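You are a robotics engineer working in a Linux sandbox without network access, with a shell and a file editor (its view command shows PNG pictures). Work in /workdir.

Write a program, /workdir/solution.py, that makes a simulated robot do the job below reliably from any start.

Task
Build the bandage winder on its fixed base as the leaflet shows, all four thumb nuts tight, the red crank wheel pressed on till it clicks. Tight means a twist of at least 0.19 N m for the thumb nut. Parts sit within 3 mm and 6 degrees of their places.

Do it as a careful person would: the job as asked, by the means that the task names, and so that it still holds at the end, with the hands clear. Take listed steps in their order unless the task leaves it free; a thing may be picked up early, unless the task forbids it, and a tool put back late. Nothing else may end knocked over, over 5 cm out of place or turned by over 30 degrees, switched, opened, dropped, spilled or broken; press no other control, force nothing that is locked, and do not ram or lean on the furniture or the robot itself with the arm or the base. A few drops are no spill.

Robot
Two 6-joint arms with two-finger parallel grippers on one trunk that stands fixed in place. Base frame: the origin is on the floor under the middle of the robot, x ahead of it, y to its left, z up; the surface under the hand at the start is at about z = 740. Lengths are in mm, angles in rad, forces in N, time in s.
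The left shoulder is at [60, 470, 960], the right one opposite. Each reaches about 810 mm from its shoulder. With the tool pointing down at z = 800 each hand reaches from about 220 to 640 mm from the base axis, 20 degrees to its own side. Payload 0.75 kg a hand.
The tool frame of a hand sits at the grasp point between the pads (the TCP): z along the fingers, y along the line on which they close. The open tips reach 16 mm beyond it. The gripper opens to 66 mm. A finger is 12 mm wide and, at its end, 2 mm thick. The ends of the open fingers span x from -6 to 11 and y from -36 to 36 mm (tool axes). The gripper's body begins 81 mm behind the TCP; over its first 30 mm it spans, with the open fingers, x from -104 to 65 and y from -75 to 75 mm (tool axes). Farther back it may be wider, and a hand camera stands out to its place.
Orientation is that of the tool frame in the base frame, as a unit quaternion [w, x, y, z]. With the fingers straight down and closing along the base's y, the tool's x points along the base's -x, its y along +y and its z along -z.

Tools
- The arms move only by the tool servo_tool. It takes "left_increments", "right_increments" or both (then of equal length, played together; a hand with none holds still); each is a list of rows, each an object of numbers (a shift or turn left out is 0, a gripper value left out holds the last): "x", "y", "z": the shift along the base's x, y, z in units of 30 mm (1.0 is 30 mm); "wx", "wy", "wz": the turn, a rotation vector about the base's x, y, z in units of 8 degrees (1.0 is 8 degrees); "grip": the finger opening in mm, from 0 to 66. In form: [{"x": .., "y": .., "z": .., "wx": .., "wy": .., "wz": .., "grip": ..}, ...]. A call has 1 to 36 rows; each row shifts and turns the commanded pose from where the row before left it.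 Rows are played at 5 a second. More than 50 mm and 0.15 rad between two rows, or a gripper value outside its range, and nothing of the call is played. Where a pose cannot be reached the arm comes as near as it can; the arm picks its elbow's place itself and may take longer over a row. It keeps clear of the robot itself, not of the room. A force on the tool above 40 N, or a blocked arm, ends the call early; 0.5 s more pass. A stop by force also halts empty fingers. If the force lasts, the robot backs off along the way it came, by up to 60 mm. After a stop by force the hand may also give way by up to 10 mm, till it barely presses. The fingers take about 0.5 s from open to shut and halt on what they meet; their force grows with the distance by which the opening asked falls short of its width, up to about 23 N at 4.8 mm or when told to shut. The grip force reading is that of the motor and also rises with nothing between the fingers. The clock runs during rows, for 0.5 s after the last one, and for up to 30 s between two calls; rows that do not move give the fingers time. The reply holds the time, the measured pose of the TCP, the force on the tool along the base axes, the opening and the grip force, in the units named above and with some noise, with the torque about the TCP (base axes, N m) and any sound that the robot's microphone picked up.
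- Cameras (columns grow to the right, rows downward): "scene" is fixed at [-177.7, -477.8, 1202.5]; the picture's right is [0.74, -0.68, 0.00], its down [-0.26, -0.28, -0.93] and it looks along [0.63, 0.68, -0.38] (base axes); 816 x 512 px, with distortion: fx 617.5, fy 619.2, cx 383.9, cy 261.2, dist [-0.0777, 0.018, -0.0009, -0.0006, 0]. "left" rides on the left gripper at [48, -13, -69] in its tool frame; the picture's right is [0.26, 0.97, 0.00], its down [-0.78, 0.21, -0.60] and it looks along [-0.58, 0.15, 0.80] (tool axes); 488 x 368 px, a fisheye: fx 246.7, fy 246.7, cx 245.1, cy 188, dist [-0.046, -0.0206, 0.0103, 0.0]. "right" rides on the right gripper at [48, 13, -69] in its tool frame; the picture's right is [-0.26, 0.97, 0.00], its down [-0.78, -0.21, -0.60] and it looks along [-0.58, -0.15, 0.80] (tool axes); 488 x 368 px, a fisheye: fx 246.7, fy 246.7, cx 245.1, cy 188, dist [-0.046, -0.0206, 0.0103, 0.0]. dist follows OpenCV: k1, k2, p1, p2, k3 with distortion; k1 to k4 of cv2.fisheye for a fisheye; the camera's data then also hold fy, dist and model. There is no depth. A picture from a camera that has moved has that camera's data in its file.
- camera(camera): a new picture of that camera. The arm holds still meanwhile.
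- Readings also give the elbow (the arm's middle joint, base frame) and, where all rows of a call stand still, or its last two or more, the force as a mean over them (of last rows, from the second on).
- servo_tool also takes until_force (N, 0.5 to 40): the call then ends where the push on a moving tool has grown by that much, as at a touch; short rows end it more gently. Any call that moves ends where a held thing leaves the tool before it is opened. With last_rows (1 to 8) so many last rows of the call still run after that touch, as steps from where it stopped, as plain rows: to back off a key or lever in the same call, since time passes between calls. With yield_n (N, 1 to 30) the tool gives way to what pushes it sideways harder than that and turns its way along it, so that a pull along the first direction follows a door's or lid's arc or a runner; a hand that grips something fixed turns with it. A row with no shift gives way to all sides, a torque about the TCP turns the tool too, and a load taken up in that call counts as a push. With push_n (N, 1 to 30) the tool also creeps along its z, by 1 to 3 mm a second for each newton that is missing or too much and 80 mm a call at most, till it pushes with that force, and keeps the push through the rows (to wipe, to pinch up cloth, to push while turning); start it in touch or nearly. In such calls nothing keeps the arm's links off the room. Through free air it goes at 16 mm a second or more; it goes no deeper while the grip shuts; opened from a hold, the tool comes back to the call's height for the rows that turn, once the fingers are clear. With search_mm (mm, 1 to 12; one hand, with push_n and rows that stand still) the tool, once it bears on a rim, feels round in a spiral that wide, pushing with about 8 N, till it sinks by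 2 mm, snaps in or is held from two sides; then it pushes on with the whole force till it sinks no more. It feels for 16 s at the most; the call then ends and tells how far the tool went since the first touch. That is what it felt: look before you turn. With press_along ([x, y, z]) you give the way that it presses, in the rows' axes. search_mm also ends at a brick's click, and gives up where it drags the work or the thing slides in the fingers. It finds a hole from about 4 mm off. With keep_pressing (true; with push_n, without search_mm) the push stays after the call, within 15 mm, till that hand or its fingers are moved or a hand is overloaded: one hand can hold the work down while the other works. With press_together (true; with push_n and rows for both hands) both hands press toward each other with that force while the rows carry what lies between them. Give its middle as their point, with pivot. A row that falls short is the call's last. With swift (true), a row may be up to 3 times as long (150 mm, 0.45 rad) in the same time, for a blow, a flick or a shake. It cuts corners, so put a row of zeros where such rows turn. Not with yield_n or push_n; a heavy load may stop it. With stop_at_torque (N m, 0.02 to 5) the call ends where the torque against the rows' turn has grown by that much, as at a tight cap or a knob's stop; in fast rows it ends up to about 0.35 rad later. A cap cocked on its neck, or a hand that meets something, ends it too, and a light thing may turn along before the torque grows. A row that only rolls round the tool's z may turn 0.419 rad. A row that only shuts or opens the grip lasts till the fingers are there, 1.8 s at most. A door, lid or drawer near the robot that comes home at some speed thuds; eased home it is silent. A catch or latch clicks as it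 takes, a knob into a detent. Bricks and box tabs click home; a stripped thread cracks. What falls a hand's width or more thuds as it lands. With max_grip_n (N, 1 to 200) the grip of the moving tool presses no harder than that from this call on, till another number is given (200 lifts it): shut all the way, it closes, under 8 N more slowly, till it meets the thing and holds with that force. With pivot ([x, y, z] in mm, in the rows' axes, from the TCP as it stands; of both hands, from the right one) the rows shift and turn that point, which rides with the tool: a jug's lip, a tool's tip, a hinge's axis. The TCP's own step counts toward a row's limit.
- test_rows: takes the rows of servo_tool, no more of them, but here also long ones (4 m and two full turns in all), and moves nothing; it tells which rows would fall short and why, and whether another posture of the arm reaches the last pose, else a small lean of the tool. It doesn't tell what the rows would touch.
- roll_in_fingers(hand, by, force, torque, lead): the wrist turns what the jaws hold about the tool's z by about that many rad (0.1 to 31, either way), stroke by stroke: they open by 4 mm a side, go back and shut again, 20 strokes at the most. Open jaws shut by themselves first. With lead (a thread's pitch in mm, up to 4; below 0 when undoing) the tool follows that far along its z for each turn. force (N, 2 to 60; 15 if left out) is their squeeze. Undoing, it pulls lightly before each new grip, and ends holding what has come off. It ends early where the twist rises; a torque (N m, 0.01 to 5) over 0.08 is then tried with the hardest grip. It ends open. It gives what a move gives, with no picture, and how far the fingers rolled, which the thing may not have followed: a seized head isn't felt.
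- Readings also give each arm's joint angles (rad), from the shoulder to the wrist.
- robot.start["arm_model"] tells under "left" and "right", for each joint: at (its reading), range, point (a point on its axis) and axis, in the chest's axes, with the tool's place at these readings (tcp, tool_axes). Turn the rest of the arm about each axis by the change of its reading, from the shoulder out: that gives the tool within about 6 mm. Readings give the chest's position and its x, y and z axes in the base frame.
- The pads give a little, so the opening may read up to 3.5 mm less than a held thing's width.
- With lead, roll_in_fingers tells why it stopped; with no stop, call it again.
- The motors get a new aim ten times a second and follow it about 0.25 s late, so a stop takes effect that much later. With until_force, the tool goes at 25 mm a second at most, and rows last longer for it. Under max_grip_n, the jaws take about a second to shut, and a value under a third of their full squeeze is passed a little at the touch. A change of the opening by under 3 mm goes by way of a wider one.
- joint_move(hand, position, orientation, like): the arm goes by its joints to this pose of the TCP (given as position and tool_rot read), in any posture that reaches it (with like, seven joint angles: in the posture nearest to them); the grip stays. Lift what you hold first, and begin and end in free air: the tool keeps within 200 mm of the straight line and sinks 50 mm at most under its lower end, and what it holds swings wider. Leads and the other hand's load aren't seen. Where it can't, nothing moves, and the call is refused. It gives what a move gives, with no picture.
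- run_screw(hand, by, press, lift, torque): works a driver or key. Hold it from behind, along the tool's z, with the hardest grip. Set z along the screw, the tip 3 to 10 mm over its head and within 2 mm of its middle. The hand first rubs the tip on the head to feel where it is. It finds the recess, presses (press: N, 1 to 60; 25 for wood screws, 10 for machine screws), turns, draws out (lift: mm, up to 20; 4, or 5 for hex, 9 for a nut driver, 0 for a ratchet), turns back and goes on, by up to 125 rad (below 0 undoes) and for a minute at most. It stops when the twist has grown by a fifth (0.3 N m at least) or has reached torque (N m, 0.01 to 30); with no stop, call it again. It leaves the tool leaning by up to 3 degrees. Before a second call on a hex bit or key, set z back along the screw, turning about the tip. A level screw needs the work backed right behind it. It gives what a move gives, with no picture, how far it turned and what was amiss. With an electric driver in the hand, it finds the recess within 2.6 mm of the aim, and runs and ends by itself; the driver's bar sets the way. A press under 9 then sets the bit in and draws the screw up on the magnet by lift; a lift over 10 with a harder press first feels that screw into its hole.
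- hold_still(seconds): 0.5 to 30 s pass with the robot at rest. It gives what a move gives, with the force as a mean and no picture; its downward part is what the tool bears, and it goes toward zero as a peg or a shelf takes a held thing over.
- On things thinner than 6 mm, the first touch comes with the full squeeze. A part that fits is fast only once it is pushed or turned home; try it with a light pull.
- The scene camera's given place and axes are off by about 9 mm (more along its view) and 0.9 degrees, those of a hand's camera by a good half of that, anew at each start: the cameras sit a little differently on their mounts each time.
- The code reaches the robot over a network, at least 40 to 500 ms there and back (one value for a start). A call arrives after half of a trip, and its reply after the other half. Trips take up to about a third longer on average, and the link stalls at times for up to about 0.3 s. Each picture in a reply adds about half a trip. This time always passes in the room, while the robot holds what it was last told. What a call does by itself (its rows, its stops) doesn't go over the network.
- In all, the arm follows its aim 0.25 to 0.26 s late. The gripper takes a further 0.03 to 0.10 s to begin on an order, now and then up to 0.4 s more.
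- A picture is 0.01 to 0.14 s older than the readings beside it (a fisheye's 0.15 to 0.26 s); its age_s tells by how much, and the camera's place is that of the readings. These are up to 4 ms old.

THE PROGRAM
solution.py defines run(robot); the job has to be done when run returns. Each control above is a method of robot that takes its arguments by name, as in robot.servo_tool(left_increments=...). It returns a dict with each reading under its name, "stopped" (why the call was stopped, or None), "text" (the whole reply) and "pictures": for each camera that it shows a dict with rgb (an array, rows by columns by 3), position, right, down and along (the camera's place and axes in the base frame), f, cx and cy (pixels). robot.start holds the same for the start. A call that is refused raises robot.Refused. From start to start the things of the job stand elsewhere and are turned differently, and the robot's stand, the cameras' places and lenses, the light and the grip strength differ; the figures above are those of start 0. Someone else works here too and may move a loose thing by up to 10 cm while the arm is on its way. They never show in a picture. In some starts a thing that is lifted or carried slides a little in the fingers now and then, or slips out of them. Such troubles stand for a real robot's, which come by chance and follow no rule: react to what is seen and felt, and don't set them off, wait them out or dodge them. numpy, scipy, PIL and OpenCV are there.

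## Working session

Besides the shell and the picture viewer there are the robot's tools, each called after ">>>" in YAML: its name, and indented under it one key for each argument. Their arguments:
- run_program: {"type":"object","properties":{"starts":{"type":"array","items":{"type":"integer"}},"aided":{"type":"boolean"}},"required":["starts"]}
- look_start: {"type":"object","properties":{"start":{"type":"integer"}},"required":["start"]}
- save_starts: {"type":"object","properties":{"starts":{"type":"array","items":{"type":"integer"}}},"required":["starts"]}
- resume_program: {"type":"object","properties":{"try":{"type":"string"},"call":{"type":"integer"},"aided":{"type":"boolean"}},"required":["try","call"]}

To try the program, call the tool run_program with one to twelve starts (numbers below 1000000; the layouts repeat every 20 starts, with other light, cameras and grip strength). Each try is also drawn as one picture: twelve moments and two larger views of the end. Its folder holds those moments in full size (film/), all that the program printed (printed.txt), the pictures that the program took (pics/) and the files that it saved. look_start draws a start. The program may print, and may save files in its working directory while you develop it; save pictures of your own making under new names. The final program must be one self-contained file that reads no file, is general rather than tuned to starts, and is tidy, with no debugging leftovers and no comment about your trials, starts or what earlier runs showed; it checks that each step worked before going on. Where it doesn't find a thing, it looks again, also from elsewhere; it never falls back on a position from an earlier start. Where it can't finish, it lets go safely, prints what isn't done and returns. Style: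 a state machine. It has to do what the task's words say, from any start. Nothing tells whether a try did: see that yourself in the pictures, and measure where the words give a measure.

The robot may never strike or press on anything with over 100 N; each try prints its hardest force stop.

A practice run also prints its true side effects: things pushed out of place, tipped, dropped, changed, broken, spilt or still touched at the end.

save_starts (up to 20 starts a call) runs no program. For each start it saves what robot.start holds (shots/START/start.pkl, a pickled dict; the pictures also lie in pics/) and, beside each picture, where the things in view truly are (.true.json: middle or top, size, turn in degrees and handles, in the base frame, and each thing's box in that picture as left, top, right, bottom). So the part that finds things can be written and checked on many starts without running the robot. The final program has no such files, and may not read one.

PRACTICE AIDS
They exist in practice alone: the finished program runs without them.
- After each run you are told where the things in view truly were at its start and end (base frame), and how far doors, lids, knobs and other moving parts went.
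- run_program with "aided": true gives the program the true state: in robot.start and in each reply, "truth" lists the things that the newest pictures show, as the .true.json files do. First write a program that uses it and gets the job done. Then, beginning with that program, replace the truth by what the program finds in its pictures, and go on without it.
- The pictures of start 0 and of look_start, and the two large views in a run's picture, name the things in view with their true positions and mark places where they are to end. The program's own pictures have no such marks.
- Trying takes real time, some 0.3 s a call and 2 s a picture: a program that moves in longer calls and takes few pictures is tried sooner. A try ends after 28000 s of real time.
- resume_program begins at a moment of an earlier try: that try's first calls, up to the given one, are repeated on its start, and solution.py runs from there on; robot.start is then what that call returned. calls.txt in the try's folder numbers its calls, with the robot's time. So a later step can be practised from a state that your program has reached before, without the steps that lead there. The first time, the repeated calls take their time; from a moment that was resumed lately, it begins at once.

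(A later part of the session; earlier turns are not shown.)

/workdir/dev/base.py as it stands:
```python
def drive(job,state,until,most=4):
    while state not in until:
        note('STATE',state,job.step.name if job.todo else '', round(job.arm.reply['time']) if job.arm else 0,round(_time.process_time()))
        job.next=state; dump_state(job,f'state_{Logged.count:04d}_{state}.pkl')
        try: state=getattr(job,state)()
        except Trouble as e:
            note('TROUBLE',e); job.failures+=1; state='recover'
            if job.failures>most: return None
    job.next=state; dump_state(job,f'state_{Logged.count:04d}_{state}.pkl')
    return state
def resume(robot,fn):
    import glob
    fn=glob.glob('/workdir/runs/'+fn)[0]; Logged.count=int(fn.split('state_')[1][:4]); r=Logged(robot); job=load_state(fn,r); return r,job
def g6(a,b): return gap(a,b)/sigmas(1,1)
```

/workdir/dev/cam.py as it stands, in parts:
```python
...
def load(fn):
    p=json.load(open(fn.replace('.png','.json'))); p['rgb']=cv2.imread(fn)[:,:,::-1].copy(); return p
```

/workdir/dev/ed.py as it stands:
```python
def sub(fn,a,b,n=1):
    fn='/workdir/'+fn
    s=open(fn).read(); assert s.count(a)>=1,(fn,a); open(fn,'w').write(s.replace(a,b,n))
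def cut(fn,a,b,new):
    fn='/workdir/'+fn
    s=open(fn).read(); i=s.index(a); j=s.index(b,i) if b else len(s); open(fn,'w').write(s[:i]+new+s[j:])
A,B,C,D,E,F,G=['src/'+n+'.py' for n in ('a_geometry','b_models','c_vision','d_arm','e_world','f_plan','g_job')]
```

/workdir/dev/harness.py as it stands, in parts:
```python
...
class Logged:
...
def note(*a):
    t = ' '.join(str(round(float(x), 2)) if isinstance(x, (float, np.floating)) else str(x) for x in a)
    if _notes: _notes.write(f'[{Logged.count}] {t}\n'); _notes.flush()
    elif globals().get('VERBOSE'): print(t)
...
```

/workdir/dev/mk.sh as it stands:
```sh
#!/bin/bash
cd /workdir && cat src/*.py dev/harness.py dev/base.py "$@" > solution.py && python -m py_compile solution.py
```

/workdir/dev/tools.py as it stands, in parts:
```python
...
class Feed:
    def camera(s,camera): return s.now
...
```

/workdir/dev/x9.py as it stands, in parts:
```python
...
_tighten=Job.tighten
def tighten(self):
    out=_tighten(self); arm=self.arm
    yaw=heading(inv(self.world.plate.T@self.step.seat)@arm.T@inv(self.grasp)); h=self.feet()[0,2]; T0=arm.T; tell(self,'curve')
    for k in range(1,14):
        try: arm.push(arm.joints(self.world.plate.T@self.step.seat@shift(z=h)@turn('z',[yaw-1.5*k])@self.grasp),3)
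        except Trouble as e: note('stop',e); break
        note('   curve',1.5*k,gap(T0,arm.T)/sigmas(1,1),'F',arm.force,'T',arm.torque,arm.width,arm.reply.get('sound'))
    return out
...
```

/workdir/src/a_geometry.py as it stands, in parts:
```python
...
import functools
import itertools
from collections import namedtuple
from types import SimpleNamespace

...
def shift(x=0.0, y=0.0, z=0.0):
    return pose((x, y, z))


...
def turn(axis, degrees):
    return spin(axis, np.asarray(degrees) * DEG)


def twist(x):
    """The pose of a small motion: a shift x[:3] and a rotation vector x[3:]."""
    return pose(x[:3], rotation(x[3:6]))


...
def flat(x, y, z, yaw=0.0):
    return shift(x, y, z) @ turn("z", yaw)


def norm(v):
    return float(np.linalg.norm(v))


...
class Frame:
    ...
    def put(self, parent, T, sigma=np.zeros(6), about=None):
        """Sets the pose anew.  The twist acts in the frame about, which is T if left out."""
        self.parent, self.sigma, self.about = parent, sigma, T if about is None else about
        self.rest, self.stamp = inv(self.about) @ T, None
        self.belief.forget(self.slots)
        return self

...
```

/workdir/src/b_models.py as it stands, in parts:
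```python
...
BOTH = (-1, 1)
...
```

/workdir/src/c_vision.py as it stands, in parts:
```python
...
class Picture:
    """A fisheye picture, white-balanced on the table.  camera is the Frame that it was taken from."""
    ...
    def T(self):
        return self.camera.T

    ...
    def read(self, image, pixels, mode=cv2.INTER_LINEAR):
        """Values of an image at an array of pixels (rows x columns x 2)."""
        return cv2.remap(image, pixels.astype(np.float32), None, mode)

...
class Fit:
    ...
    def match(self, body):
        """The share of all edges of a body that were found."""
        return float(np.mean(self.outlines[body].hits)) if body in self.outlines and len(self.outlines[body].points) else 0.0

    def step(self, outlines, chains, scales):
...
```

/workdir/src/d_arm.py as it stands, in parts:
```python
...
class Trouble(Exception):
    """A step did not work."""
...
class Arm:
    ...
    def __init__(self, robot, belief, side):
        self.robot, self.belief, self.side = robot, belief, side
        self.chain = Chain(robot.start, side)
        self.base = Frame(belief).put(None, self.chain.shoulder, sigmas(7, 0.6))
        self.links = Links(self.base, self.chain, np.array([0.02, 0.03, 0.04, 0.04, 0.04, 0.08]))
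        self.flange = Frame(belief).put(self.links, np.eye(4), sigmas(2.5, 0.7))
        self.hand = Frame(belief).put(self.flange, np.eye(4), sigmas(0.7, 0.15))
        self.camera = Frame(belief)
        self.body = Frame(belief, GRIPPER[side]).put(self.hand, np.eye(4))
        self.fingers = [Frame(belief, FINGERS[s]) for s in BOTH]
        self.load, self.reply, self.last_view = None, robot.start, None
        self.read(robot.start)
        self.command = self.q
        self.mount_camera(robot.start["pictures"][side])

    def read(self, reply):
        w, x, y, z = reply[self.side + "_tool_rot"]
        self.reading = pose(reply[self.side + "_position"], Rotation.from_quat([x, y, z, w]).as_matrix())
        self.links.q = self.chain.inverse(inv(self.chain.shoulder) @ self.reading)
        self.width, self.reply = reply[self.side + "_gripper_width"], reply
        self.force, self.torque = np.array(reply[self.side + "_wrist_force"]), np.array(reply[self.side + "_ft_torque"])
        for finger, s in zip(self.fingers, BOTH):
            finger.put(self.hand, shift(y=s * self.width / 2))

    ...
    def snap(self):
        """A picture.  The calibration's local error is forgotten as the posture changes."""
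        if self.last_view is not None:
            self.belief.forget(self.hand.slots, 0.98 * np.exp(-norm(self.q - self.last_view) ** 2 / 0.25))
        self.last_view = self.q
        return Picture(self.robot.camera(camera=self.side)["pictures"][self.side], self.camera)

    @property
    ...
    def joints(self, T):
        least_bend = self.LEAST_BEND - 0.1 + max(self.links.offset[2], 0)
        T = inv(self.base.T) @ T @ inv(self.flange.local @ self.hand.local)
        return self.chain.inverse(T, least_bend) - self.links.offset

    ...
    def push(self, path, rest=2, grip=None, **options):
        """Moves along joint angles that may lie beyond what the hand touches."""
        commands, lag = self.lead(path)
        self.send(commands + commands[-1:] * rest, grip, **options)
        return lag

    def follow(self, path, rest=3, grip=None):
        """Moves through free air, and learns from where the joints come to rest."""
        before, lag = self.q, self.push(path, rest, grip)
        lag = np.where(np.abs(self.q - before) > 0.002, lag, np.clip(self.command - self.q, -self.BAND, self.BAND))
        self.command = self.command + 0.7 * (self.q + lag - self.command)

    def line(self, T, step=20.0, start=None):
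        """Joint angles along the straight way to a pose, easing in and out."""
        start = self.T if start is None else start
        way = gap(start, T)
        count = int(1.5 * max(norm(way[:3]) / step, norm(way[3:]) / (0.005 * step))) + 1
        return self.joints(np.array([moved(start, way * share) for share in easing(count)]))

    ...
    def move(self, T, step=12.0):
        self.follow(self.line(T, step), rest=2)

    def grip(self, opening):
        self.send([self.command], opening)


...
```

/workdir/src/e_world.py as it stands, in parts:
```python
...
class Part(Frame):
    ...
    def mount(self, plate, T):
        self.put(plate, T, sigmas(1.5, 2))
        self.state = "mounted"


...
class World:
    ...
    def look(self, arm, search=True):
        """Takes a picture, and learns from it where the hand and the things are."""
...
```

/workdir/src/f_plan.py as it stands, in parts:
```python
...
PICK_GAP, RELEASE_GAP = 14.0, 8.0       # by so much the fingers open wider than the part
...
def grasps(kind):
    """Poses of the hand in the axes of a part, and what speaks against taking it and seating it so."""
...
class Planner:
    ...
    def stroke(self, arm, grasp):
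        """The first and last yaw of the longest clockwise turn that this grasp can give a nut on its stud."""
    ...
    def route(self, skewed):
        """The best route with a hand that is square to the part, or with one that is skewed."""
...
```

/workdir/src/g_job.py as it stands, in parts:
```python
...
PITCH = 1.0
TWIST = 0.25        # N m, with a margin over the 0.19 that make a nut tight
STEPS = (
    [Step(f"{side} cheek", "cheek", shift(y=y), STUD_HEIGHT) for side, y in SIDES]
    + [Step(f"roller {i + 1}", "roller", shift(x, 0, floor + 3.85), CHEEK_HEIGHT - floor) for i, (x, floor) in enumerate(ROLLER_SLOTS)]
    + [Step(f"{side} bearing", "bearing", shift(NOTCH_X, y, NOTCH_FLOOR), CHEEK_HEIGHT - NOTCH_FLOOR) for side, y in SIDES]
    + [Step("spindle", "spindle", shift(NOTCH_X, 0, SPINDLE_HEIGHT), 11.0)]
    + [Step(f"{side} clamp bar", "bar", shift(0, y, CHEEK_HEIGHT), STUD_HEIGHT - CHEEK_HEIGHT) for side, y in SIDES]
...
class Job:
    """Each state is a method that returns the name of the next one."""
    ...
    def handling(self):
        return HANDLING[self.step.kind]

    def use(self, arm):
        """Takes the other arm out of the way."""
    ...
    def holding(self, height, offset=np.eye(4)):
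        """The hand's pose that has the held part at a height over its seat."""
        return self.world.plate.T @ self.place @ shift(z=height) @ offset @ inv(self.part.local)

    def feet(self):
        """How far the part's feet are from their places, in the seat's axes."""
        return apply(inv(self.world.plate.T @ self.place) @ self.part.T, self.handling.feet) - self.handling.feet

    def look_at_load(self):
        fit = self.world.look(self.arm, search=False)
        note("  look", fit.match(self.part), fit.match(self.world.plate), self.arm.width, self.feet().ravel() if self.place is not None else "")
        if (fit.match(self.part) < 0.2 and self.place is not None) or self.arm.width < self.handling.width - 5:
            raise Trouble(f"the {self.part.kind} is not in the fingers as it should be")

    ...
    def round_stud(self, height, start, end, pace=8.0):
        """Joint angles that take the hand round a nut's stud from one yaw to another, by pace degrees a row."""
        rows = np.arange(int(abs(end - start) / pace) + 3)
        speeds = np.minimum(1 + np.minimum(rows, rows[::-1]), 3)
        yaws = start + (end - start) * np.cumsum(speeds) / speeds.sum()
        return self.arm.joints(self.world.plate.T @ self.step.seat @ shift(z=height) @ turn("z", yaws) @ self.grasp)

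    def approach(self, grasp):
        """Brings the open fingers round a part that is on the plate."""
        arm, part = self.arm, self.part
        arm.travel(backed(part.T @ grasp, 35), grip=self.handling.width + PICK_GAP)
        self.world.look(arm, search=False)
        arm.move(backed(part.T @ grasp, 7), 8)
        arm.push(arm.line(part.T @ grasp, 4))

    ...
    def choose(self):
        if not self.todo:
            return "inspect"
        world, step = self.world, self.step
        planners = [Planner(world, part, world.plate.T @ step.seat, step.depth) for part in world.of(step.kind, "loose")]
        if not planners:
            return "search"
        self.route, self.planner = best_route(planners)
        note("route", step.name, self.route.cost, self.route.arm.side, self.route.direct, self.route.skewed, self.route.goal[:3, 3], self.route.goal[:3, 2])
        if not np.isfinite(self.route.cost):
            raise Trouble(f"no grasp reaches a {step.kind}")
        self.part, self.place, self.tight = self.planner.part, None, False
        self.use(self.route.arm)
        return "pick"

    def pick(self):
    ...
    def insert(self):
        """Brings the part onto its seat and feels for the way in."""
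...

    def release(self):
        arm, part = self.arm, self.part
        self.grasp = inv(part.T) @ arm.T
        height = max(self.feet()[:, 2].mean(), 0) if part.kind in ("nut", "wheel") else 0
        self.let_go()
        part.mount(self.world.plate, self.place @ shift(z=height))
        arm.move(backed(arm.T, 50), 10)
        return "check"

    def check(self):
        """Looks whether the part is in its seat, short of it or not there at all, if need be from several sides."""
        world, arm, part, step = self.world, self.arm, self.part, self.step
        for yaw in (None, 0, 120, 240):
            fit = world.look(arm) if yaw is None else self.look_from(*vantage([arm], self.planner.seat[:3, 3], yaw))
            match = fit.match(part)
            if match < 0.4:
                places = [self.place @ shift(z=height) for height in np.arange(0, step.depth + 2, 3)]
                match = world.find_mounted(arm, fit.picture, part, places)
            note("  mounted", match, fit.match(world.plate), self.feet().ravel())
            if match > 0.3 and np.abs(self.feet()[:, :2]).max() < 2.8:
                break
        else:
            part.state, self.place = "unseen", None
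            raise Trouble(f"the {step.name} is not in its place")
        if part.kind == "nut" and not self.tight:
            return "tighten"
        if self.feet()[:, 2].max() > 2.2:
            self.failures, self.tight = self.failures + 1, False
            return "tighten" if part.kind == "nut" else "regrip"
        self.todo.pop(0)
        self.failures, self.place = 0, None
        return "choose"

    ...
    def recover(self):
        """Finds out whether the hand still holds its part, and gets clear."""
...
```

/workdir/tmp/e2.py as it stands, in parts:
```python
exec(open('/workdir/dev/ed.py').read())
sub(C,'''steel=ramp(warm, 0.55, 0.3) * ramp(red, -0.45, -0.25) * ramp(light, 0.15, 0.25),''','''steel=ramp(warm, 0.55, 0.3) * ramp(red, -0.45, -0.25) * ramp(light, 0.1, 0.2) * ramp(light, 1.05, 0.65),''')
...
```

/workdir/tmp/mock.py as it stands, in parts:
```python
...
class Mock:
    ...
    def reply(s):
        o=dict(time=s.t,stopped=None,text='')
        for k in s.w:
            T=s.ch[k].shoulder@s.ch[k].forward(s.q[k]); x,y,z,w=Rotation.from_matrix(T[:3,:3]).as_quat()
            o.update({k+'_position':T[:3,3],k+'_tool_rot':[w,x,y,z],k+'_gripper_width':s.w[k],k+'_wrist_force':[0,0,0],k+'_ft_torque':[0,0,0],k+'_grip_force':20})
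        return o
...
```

```bash
cd /workdir; cp -r src bak/src_016; cat > tmp/ed1.py <<'E'
exec(open('/workdir/dev/ed.py').read())
sub(D,'''        self.load, self.reply, self.last_view = None, robot.start, None
''','''        self.load, self.last_view, self.clicked = None, None, False
''')
sub(D,'''        for finger, s in zip(self.fingers, BOTH):
            finger.put(''','''        for sound in re.findall("snap|click|pop", reply.get("heard") or ""):
            self.clicked = sound != "pop"
        for finger, s in zip(self.fingers, BOTH):
            finger.put(''')
sub(A,'import itertools\n','import itertools\nimport re\n')
sub(D,'''        return Picture(self.robot.camera(camera=self.side)["pictures"][self.side], self.camera)
''','''        return Picture(self.robot.camera(camera=self.side)["pictures"][self.side], self.camera)
''')
cut(G,'    def tighten(self):','    def release(self):','''    def run_down(self):
        """Turns the nut stroke by stroke, first briskly and then feeling for the end of its way."""
        world, arm, part, seat = self.world, self.arm, self.part, self.step.seat
        self.grasp = self.planner.grasps[self.planner.onward[arm].argmin()]
        first, last = self.planner.stroke(arm, self.grasp)
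        height, turned, unwatched, slips = self.feet()[0, 2], 0.0, 0.0, 0
        note("  tighten", first, last, self.grasp[:3, 2], height)
        part.mount(world.plate, seat @ shift(z=height))
        self.approach(turn("z", first) @ self.grasp)
        while turned < 360 * (self.step.depth / PITCH + 2):
            arm.grip(0)
            if abs(arm.width - self.handling.width + 1) > 3:
                raise Trouble(f"the fingers missed the {self.step.name}")
            if height - PITCH * (first - last) / 360 > 2.2 and not self.failures:
                arm.push(self.round_stud(height - 1, first, last), 1)
                yaw, slipped = last, False
            else:
                yaw, slipped = self.twist(height - 1, first, last)
            note("  stroke", first - yaw, slipped, height, arm.width, arm.force, arm.torque)
            slips = slips + 1 if slipped else 0
            if slips == 3:
                self.tight = True
                return "release"
            turned, unwatched = turned + first - yaw, unwatched + first - yaw
            height = max(height - PITCH * (first - yaw) / 360, 0.5)
            arm.follow(self.round_stud(height, yaw, first), 2, self.handling.width + PICK_GAP)
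            if unwatched > 300:
                part.mount(world.plate, seat @ shift(z=height))
                fit = world.look(arm, search=False)
                note("  nut", fit.match(part), self.feet().ravel(), height)
                height, unwatched = self.feet()[0, 2], 0.0
                if fit.match(part) < 0.3 or (turned > 900 and height > self.step.depth - 3.2):
                    raise Trouble(f"the {self.step.name} does not run on its thread")
                arm.move(world.plate.T @ seat @ shift(z=height) @ turn("z", first) @ self.grasp, 6)
        raise Trouble(f"the {self.step.name} does not come tight")

    def press_wheel(self):
        """Pushes the wheel on, a little harder each time, till it clicks."""
        arm = self.arm
        for height in (4, -2, -4.5, -7, -9.5, -12):
            if not arm.clicked:
                arm.push(arm.line(self.holding(height), 4))
                note("  pressed", self.feet().ravel(), arm.force, arm.clicked)
        if not arm.clicked:
            raise Trouble("the crank wheel does not click")
        arm.move(shift(*1.5 * self.planner.seat[:3, 2]) @ arm.T, 4)
        return "release"

''')
sub(G,'''    def approach(self, grasp):''','''    def twist(self, height, first, last):
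        """Turns a nut in short steps; tells the yaw reached and whether the fingers slid over it.

        They ride up its corners, and so open a little, only under more twist than a tight nut needs.
        """
        arm, narrowest = self.arm, self.arm.width
        yaws = np.linspace(first, last, int((first - last) / 12.5) + 2)
        for start, end in zip(yaws, yaws[1:]):
            arm.push(self.round_stud(height, start, end)[1::2], 1)
            note("    step", first - end, arm.width, arm.torque)
            if arm.width > narrowest + 0.7:
                return end, True
            narrowest = min(narrowest, arm.width)
        return last, False

    def approach(self, grasp):''')
sub(G,'''TWIST = 0.25        # N m, with a margin over the 0.19 that make a nut tight
''','''MOST_FAILURES = 9       # in one step
''')
sub(G,'''        if part.kind == "nut" and not self.tight:
            return "tighten"
        if self.feet()[:, 2].max() > 2.2:
            self.failures, self.tight = self.failures + 1, False
            return "tighten" if part.kind == "nut" else "regrip"
''','''        if part.kind == "nut" and not self.tight:
            return "run_down"
        if not arm.clicked if part.kind == "wheel" else self.feet()[:, 2].max() > 2.4:
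            self.failures, self.tight = self.failures + 1, False
            return "run_down" if part.kind == "nut" else "regrip"
''')
sub(G,'''        self.part, self.place, self.tight = self.planner.part, None, False
        self.use(self.route.arm)
''','''        self.part, self.place, self.tight = self.planner.part, None, False
        self.use(self.route.arm)
        self.arm.clicked = False
''')
sub(G,'return "inspect"','return "finish"')
open('/workdir/'+G,'a').write('''
    def finish(self):
        """Puts down what the hand may still hold, takes both hands clear and tells what is left to do."""
        for action in (self.free_hand, lambda: self.use(None)):
            try:
                action()
            except Trouble as trouble:
                print(f"While finishing: {trouble}.")
        print("Not done: " + ", ".join(step.name for step in self.todo) + "." if self.todo else "The winder is built.")

    def free_hand(self):
        if self.arm.load:
            getattr(self, self.recover())()


def run(robot):
    job, state = Job(robot), "survey"
    while state:
        try:
            state = getattr(job, state)()
        except (Trouble, robot.Refused) as trouble:
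            print(f"Trouble in {state}: {trouble}.")
            job.failures += 1
            state = "recover" if job.part else "survey"
        if state and job.failures > MOST_FAILURES:
            state = "finish"
''')
E
python tmp/ed1.py; cat tmp/i1a.txt tmp/i1b.txt; python - <<'E'
import numpy as np
for d in (9,10,11,12.5):
    rows=np.arange(int(d/8)+3); print(d,len(rows),rows[1::2])
E
```

```text
9 4 [1 3]
10 4 [1 3]
11 4 [1 3]
12.5 4 [1 3]
```

```bash
cd /workdir; sed -i 's/end)\[1::2\], 1)/end)[-3::2], 1)/' src/g_job.py; cat > dev/x10.py <<'E'
def which(robot):
    import pickle
    return min(range(20),key=lambda i: norm(np.array(pickle.load(open(f'/workdir/shots/{i}/start.pkl','rb'))['right_position'])-robot.start['right_position']))
rng=np.random.default_rng(1)
def pattern(kind,n=34):
    r=np.arange(1,n+1); env=np.minimum(1,(n-r)/3)
    if kind=='plain': return np.zeros((n,3))
    if kind=='y': return np.c_[0*r,2.5*np.sin(r*np.pi/3)*env,0*r]
    if kind=='x': return np.c_[2.5*np.sin(r*np.pi/3)*env,0*r,0*r]
    if kind=='rose':
        a=np.pi/4+(r//6)*np.pi*3/8; s=2.8*np.sin(r*np.pi/3)*env
        return np.c_[s*np.cos(a),s*np.sin(a),0*r]
    if kind=='yaw':
        s=np.sin(r*np.pi/3)*env; k=(r//6)%2
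        return np.c_[0*r,2.5*s*k,2.2*s*(1-k)]
def sweep(self,h0,h1,kind,bias,n=34):
    P=pattern(kind,n) if kind!='plain' else np.zeros((5,3)); hs=np.linspace(h0,h1,len(P)+1)[1:]
    self.arm.push(self.arm.joints(self.holding(0,np.array([flat(x+bias[0],y+bias[1],h,w) for (x,y,w),h in zip(P,hs)]))))
def cycles(self):
    arm,depth=self.arm,self.step.depth; seam=depth-13
    kinds=list(rng.permutation(['plain','y','x','rose','yaw','rose']))
    for kind in kinds:
        bias=rng.normal(0,.6,2); h=self.feet()[:,2].mean()
        sweep(self,h,seam-7,kind,bias); self.look_at_load(); f=self.feet()
        ok=f[:,2].max()<seam-1.8
        note('RESULT',self.step.kind,kind,int(ok),bias,f.ravel(),arm.force)
        for how in ('rose','y','lift','lift'):
            if ok: break
            h=self.feet()[:,2].mean()
            if how=='lift':
                arm.push(arm.line(self.holding(seam+4),3)); self.look_at_load(); h=self.feet()[:,2].mean()
            sweep(self,h if how=='lift' else seam-6,seam-7,'rose' if how=='lift' else how,bias); self.look_at_load(); f=self.feet(); ok=f[:,2].max()<seam-1.8
            note('UNJAM',self.step.kind,how,int(ok),f.ravel())
        arm.push(arm.line(self.holding(depth-6),3)); self.look_at_load()
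        if self.feet()[:,2].max()>depth-2.5: Job.insert(self)
    sweep(self,self.feet()[:,2].mean(),seam-7,'rose',(0,0))
    return _home(self)
_home=Job.push_home; Job.push_home=cycles
def run(robot):
    try:
        i=which(robot); note('START',i); globals()['rng']=np.random.default_rng(i)
        job=Job(Logged(robot)); job.todo=[STEPS[k] for k in ((0,8) if i%2 else (1,9))]
        drive(job,'survey',('finish',),1)
    except Exception: note(_tb.format_exc())
E
sed -i "s/until=\[s for s in.*/until=['finish']/" tmp/mock.py; X=x10 OMP_NUM_THREADS=1 timeout 500 python - <<'E'
import sys,os
sys.argv=['m','1','v']
src=open('/workdir/tmp/mock.py').read().replace("until=['finish']","job.todo=[STEPS[0],STEPS[8]]; until=['finish']")
exec(src)
E
cat tmp/i1a.txt tmp/i1b.txt
```

```text
STATE survey left cheek 0 3
unseen ['rack'] [490. 120.]
STATE choose left cheek 41 4
route left cheek 2.79 right False False [463.82 -98.57 794.  ] [ 0.  0. -1.]
STATE pick left cheek 41 6
  seen loose [0. 0. 0. 0. 0. 0.]
  near 1.0 [-0.06  0.08  0.06  0.03  0.01 -0.01]
  at [-0.06  0.07  0.02  0.02  0.02 -0.01]
  width 15.3 20
STATE stop_over left cheek 56 6
stopover 0.43 [320.  -10.  739.9] -90.0
  look 1.0 1.0 15.3 
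  down [-0.16 -0.16  1.35 -0.02  0.03 -0.01]
STATE choose left cheek 71 7
route left cheek 0.29 left True False [320.16  -1.64 793.9 ] [ 0. -0. -1.]
STATE pick left cheek 24 8
  seen loose [0. 0. 0. 0. 0. 0.]
  near 1.0 [-0.08 -0.07  0.04 -0.02  0.02  0.01]
  at [-0.08 -0.05  0.02 -0.01  0.02  0.01]
  width 15.3 20
STATE carry left cheek 94 8
  seating 0.14
  look 1.0 1.0 15.3 [  0.06   0.08 101.55   0.06   0.07 101.59]
STATE insert left cheek 100 8
  look 1.0 1.0 15.3 [ 0.05  0.08 88.49  0.05  0.07 88.53]
  hover [ 0.05  0.08 82.48  0.05  0.07 82.52]
  down [ 0.05  0.08 71.47  0.05  0.07 71.51] [0 0 0]
  look 1.0 1.0 15.3 [ 0.05  0.08 71.47  0.05  0.07 71.51]
STATE push_home left cheek 106 8
  look 1.0 1.0 15.3 [ 0.83  0.24 57.82  0.83  0.21 57.98]
RESULT cheek yaw 1 [0.54 0.27] [ 0.83  0.24 57.82  0.83  0.21 57.98] [0 0 0]
  look 1.0 1.0 15.3 [ 0.18  0.27 71.49  0.18  0.28 71.53]
  look 1.0 1.0 15.3 [-0.21  0.53 57.46 -0.21  0.53 57.5 ]
RESULT cheek plain 1 [-0.32  0.35] [-0.21  0.53 57.46 -0.21  0.53 57.5 ] [0 0 0]
  look 1.0 1.0 15.3 [ 0.18  0.27 71.49  0.18  0.28 71.53]
  look 1.0 1.0 15.3 [ 0.51  0.14 57.83  0.51  0.12 58.  ]
RESULT cheek x 1 [0.22 0.18] [ 0.51  0.14 57.83  0.51  0.12 58.  ] [0 0 0]
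  look 1.0 1.0 15.3 [ 0.22  0.34 71.49  0.22  0.32 71.53]
  look 1.0 1.0 15.3 [ 0.31  0.3  57.82  0.31  0.27 57.98]
RESULT cheek y 1 [0.02 0.33] [ 0.31  0.3  57.82  0.31  0.27 57.98] [0 0 0]
  look 1.0 1.0 15.3 [ 0.23  0.35 71.49  0.23  0.33 71.53]
  look 1.0 1.0 15.3 [-0.15 -0.13 57.83 -0.15 -0.15 58.  ]
RESULT cheek rose 1 [-0.44 -0.1 ] [-0.15 -0.13 57.83 -0.15 -0.15 58.  ] [0 0 0]
  look 1.0 1.0 15.3 [ 0.06  0.1  71.49  0.06  0.08 71.53]
  look 1.0 1.0 15.3 [ 0.    0.33 57.83  0.    0.3  58.  ]
RESULT cheek rose 1 [-0.29  0.36] [ 0.    0.33 57.83  0.    0.3  58.  ] [0 0 0]
  look 1.0 1.0 15.3 [ 0.15  0.23 71.49  0.15  0.21 71.53]
  home [ 0.06  0.12 39.86  0.06  0.09 39.89] [0 0 0]
  home [ 0.06  0.12 21.81  0.06  0.09 21.84] [0 0 0]
  home [0.05 0.12 3.75 0.05 0.1  3.77] [0 0 0]
  home [ 0.05  0.12 -3.09  0.05  0.1  -3.06] [0 0 0]
  look 1.0 1.0 15.3 [ 0.05  0.12 -3.09  0.05  0.1  -3.06]
STATE release left cheek 180 9
STATE check left cheek 184 9
  mounted 1.0 1.0 [0. 0. 0. 0. 0. 0.]
STATE choose left clamp bar 184 9
route left clamp bar 3.39 right False False [ 494.79 -151.67  759.5 ] [ 0.  0. -1.]
STATE pick left clamp bar 78 11
  seen loose [0. 0. 0. 0. 0. 0.]
  near 1.0 [-0.03  0.07  0.05  0.01  0.   -0.01]
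  at [-0.19 -0.06 -0.13 -0.01  0.03 -0.01]
  width 15.3 20
STATE stop_over left clamp bar 205 11
stopover 1.04 [290.  -10.  739.9] 90.0
  look 1.0 1.0 15.3 
  down [-0.13  0.05  1.5   0.01  0.02 -0.02]
STATE choose left clamp bar 220 12
route left clamp bar 0.89 left True False [290.13  -6.25 759.4 ] [-0.  0. -1.]
STATE pick left clamp bar 189 13
  seen loose [0. 0. 0. 0. 0. 0.]
  near 1.0 [-0.09 -0.08  0.05 -0.02  0.01  0.01]
  at [-0.18  0.11 -0.12  0.02  0.03  0.01]
  width 15.3 20
STATE carry left clamp bar 244 13
  seating 0.75
  look 1.0 1.0 15.3 [ 0.04  0.07 45.58  0.04  0.05 45.56]
STATE insert left clamp bar 250 13
  look 1.0 1.0 15.3 [ 0.04  0.07 32.5   0.04  0.05 32.51]
  hover [ 0.04  0.07 26.49  0.04  0.05 26.51]
  down [ 0.04  0.07 15.48  0.04  0.05 15.5 ] [0 0 0]
  look 1.0 1.0 15.3 [ 0.04  0.07 15.48  0.04  0.05 15.5 ]
STATE push_home left clamp bar 256 13
  look 1.0 1.0 15.3 [-0.08  0.15  1.47 -0.08  0.12  1.48]
RESULT bar plain 1 [-0.15  0.  ] [-0.08  0.15  1.47 -0.08  0.12  1.48] [0 0 0]
  look 1.0 1.0 15.3 [ 0.04  0.07 15.5   0.04  0.05 15.52]
  look 1.0 1.0 15.3 [0.05 0.73 1.83 0.05 0.71 1.97]
RESULT bar x 1 [-0.17  0.78] [0.05 0.73 1.83 0.05 0.71 1.97] [0 0 0]
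  look 1.0 1.0 15.3 [ 0.16  0.26 15.5   0.16  0.23 15.52]
  look 1.0 1.0 15.3 [ 0.82 -1.67  1.83  0.82 -1.69  1.97]
RESULT bar rose 1 [ 0.6  -1.63] [ 0.82 -1.67  1.83  0.82 -1.69  1.97] [0 0 0]
  look 1.0 1.0 15.3 [-0.16 -0.04 15.42 -0.16 -0.07 15.41]
  look 1.0 1.0 15.3 [-0.92 -0.15  1.82 -0.92 -0.17  1.95]
RESULT bar yaw 1 [-1.13 -0.1 ] [-0.92 -0.15  1.82 -0.92 -0.17  1.95] [0 0 0]
  look 1.0 1.0 15.3 [-0.11 -0.16 15.5  -0.11 -0.19 15.52]
  look 1.0 1.0 15.3 [-0.04  0.09  1.82 -0.04  0.06  1.95]
RESULT bar y 1 [-0.25  0.13] [-0.04  0.09  1.82 -0.04  0.06  1.95] [0 0 0]
  look 1.0 1.0 15.3 [ 0.02  0.04 15.5   0.02  0.02 15.52]
  look 1.0 1.0 15.3 [0.35 1.23 1.83 0.35 1.2  1.97]
RESULT bar rose 1 [0.13 1.27] [0.35 1.23 1.83 0.35 1.2  1.97] [0 0 0]
  look 1.0 1.0 15.3 [ 0.16  0.26 15.5   0.16  0.24 15.52]
  home [ 0.03  0.07 -3.04  0.03  0.05 -3.02] [0 0 0]
  look 1.0 1.0 15.3 [ 0.03  0.07 -3.04  0.03  0.05 -3.02]
STATE release left clamp bar 323 14
STATE check left clamp bar 327 14
  mounted 1.0 1.0 [0. 0. 0. 0. 0. 0.]
STATE choose  327 14
finish 0 time 327.19999999999254 calls 92 looks [56]
016_start1 85
016_start19 114
```

```bash
cd /workdir; cat > tmp/i2.py <<'E'
import pickle,numpy as np,sys
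np.set_printoptions(precision=2,suppress=True,linewidth=170)
out=sum([pickle.load(open(f,'rb')) for f in sys.argv[1:]],[])
for kind in ('spindle','bearing','cheek'):
    rows=[o for o in out if o[2]==kind and o[4][:,4].max()>0.55]
    print(kind,len(rows))
    crit=dict(share=lambda r:r[:,1],match=lambda r:r[:,2],ev=lambda r:(r[:,2]-.45)*r[:,3],col=lambda r:r[:,5],mix=lambda r:r[:,2]+r[:,5]+.3*r[:,1])
    for lo,hi in((0,200),(200,300),(300,600)):
        R=[o[4] for o in rows if lo<=o[3]<hi]
        if not R: continue
        print(' ',lo,hi,len(R),{k:round(np.mean([r[f(r).argmax(),0]<12 for r in R]),2) for k,f in crit.items()})
        good=np.array([r[r[:,0].argmin()] for r in R]); print('     good pct10/50',np.percentile(good[:,1:],[5,20,50],axis=0).T.tolist().__repr__()[:0],np.percentile(good[:,1:],[5,20,50],axis=0).T.round(2).tolist())
for o in out:
    if o[2]=='spindle' and o[4][:,4].max()>.55: print(o[0],o[1],round(o[3]),o[4][np.argsort(o[4][:,0])].ravel())
E
python tmp/i2.py tmp/i1a.pkl tmp/i1b.pkl
```

```text
spindle 10
  0 200 1 {'share': np.float64(1.0), 'match': np.float64(1.0), 'ev': np.float64(1.0), 'col': np.float64(1.0), 'mix': np.float64(1.0)}
     good pct10/50  [[0.53, 0.53, 0.53], [0.62, 0.62, 0.62], [144.0, 144.0, 144.0], [0.83, 0.83, 0.83], [0.95, 0.95, 0.95]]
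  300 600 9 {'share': np.float64(0.89), 'match': np.float64(0.89), 'ev': np.float64(0.89), 'col': np.float64(0.89), 'mix': np.float64(0.89)}
     good pct10/50  [[0.6, 0.67, 0.73], [0.67, 0.77, 0.8], [40.0, 57.4, 73.0], [0.72, 0.89, 0.99], [0.61, 0.63, 0.74]]
bearing 35
  0 200 1 {'share': np.float64(1.0), 'match': np.float64(1.0), 'ev': np.float64(1.0), 'col': np.float64(0.0), 'mix': np.float64(1.0)}
     good pct10/50  [[0.34, 0.34, 0.34], [0.62, 0.62, 0.62], [125.0, 125.0, 125.0], [1.0, 1.0, 1.0], [0.65, 0.65, 0.65]]
  200 300 3 {'share': np.float64(0.67), 'match': np.float64(0.67), 'ev': np.float64(0.67), 'col': np.float64(0.67), 'mix': np.float64(1.0)}
     good pct10/50  [[0.48, 0.51, 0.56], [0.51, 0.54, 0.59], [44.6, 46.4, 50.0], [0.58, 0.61, 0.68], [0.76, 0.79, 0.87]]
  300 600 29 {'share': np.float64(0.93), 'match': np.float64(1.0), 'ev': np.float64(1.0), 'col': np.float64(0.55), 'mix': np.float64(1.0)}
     good pct10/50  [[0.34, 0.44, 0.52], [0.45, 0.54, 0.64], [43.4, 50.0, 69.0], [0.66, 0.87, 1.0], [0.53, 0.58, 0.68]]
cheek 31
  0 200 11 {'share': np.float64(1.0), 'match': np.float64(1.0), 'ev': np.float64(1.0), 'col': np.float64(1.0), 'mix': np.float64(1.0)}
     good pct10/50  [[0.63, 0.68, 0.78], [0.83, 0.85, 0.91], [137.0, 153.0, 217.0], [0.63, 0.7, 0.91], [0.77, 0.81, 0.88]]
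  200 300 7 {'share': np.float64(1.0), 'match': np.float64(1.0), 'ev': np.float64(1.0), 'col': np.float64(0.71), 'mix': np.float64(1.0)}
     good pct10/50  [[0.64, 0.75, 0.89], [0.84, 0.88, 0.95], [88.8, 128.0, 133.0], [0.61, 0.66, 0.71], [0.79, 0.82, 0.85]]
  300 600 13 {'share': np.float64(1.0), 'match': np.float64(1.0), 'ev': np.float64(1.0), 'col': np.float64(1.0), 'mix': np.float64(1.0)}
     good pct10/50  [[0.8, 0.88, 0.89], [0.88, 0.92, 0.95], [95.4, 114.4, 134.0], [0.72, 0.88, 1.0], [0.8, 0.86, 0.94]]
016_start1 7 325 [  0.79   0.65   0.79  98.     0.99   0.75 179.13   0.24   0.62 100.     0.98   0.83]
016_start1 9 415 [  0.83   0.67   0.74  65.     0.99   0.61 179.28   0.54   0.55  65.     0.97   0.55]
016_start1 11 504 [  0.9    0.78   0.87  52.     0.98   0.61 179.17   0.75   0.77  52.     0.94   0.51]
016_start1 76 330 [  0.3    0.79   0.94  32.     0.66   0.67 179.87   0.26   0.63  41.     0.76   0.55]
016_start1 132 378 [  0.14   0.76   0.89  61.     0.8    0.64 179.8    0.42   0.82  55.     0.74   0.54]
016_start1 161 159 [  1.54   0.53   0.62 144.     0.83   0.95 178.46   0.35   0.48 180.     0.92   0.86]
016_start19 5 388 [  0.81   0.8    0.87  82.     1.     0.88 179.25   0.66   0.74  85.     1.     0.85]
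016_start19 9 380 [  0.87   0.57   0.62  73.     0.95   0.74 178.62   0.64   0.67  73.     0.95   0.69]
016_start19 33 382 [  0.03   0.73   0.79 121.     1.     0.91 179.99   0.46   0.62 120.     1.     0.9 ]
016_start19 35 373 [  0.1    0.7    0.8  122.     1.     0.91 179.73   0.64   0.7  121.     1.     0.91]
```

```bash
cd /workdir; dev/mk.sh dev/x10.py
```

```text
(no output)
```

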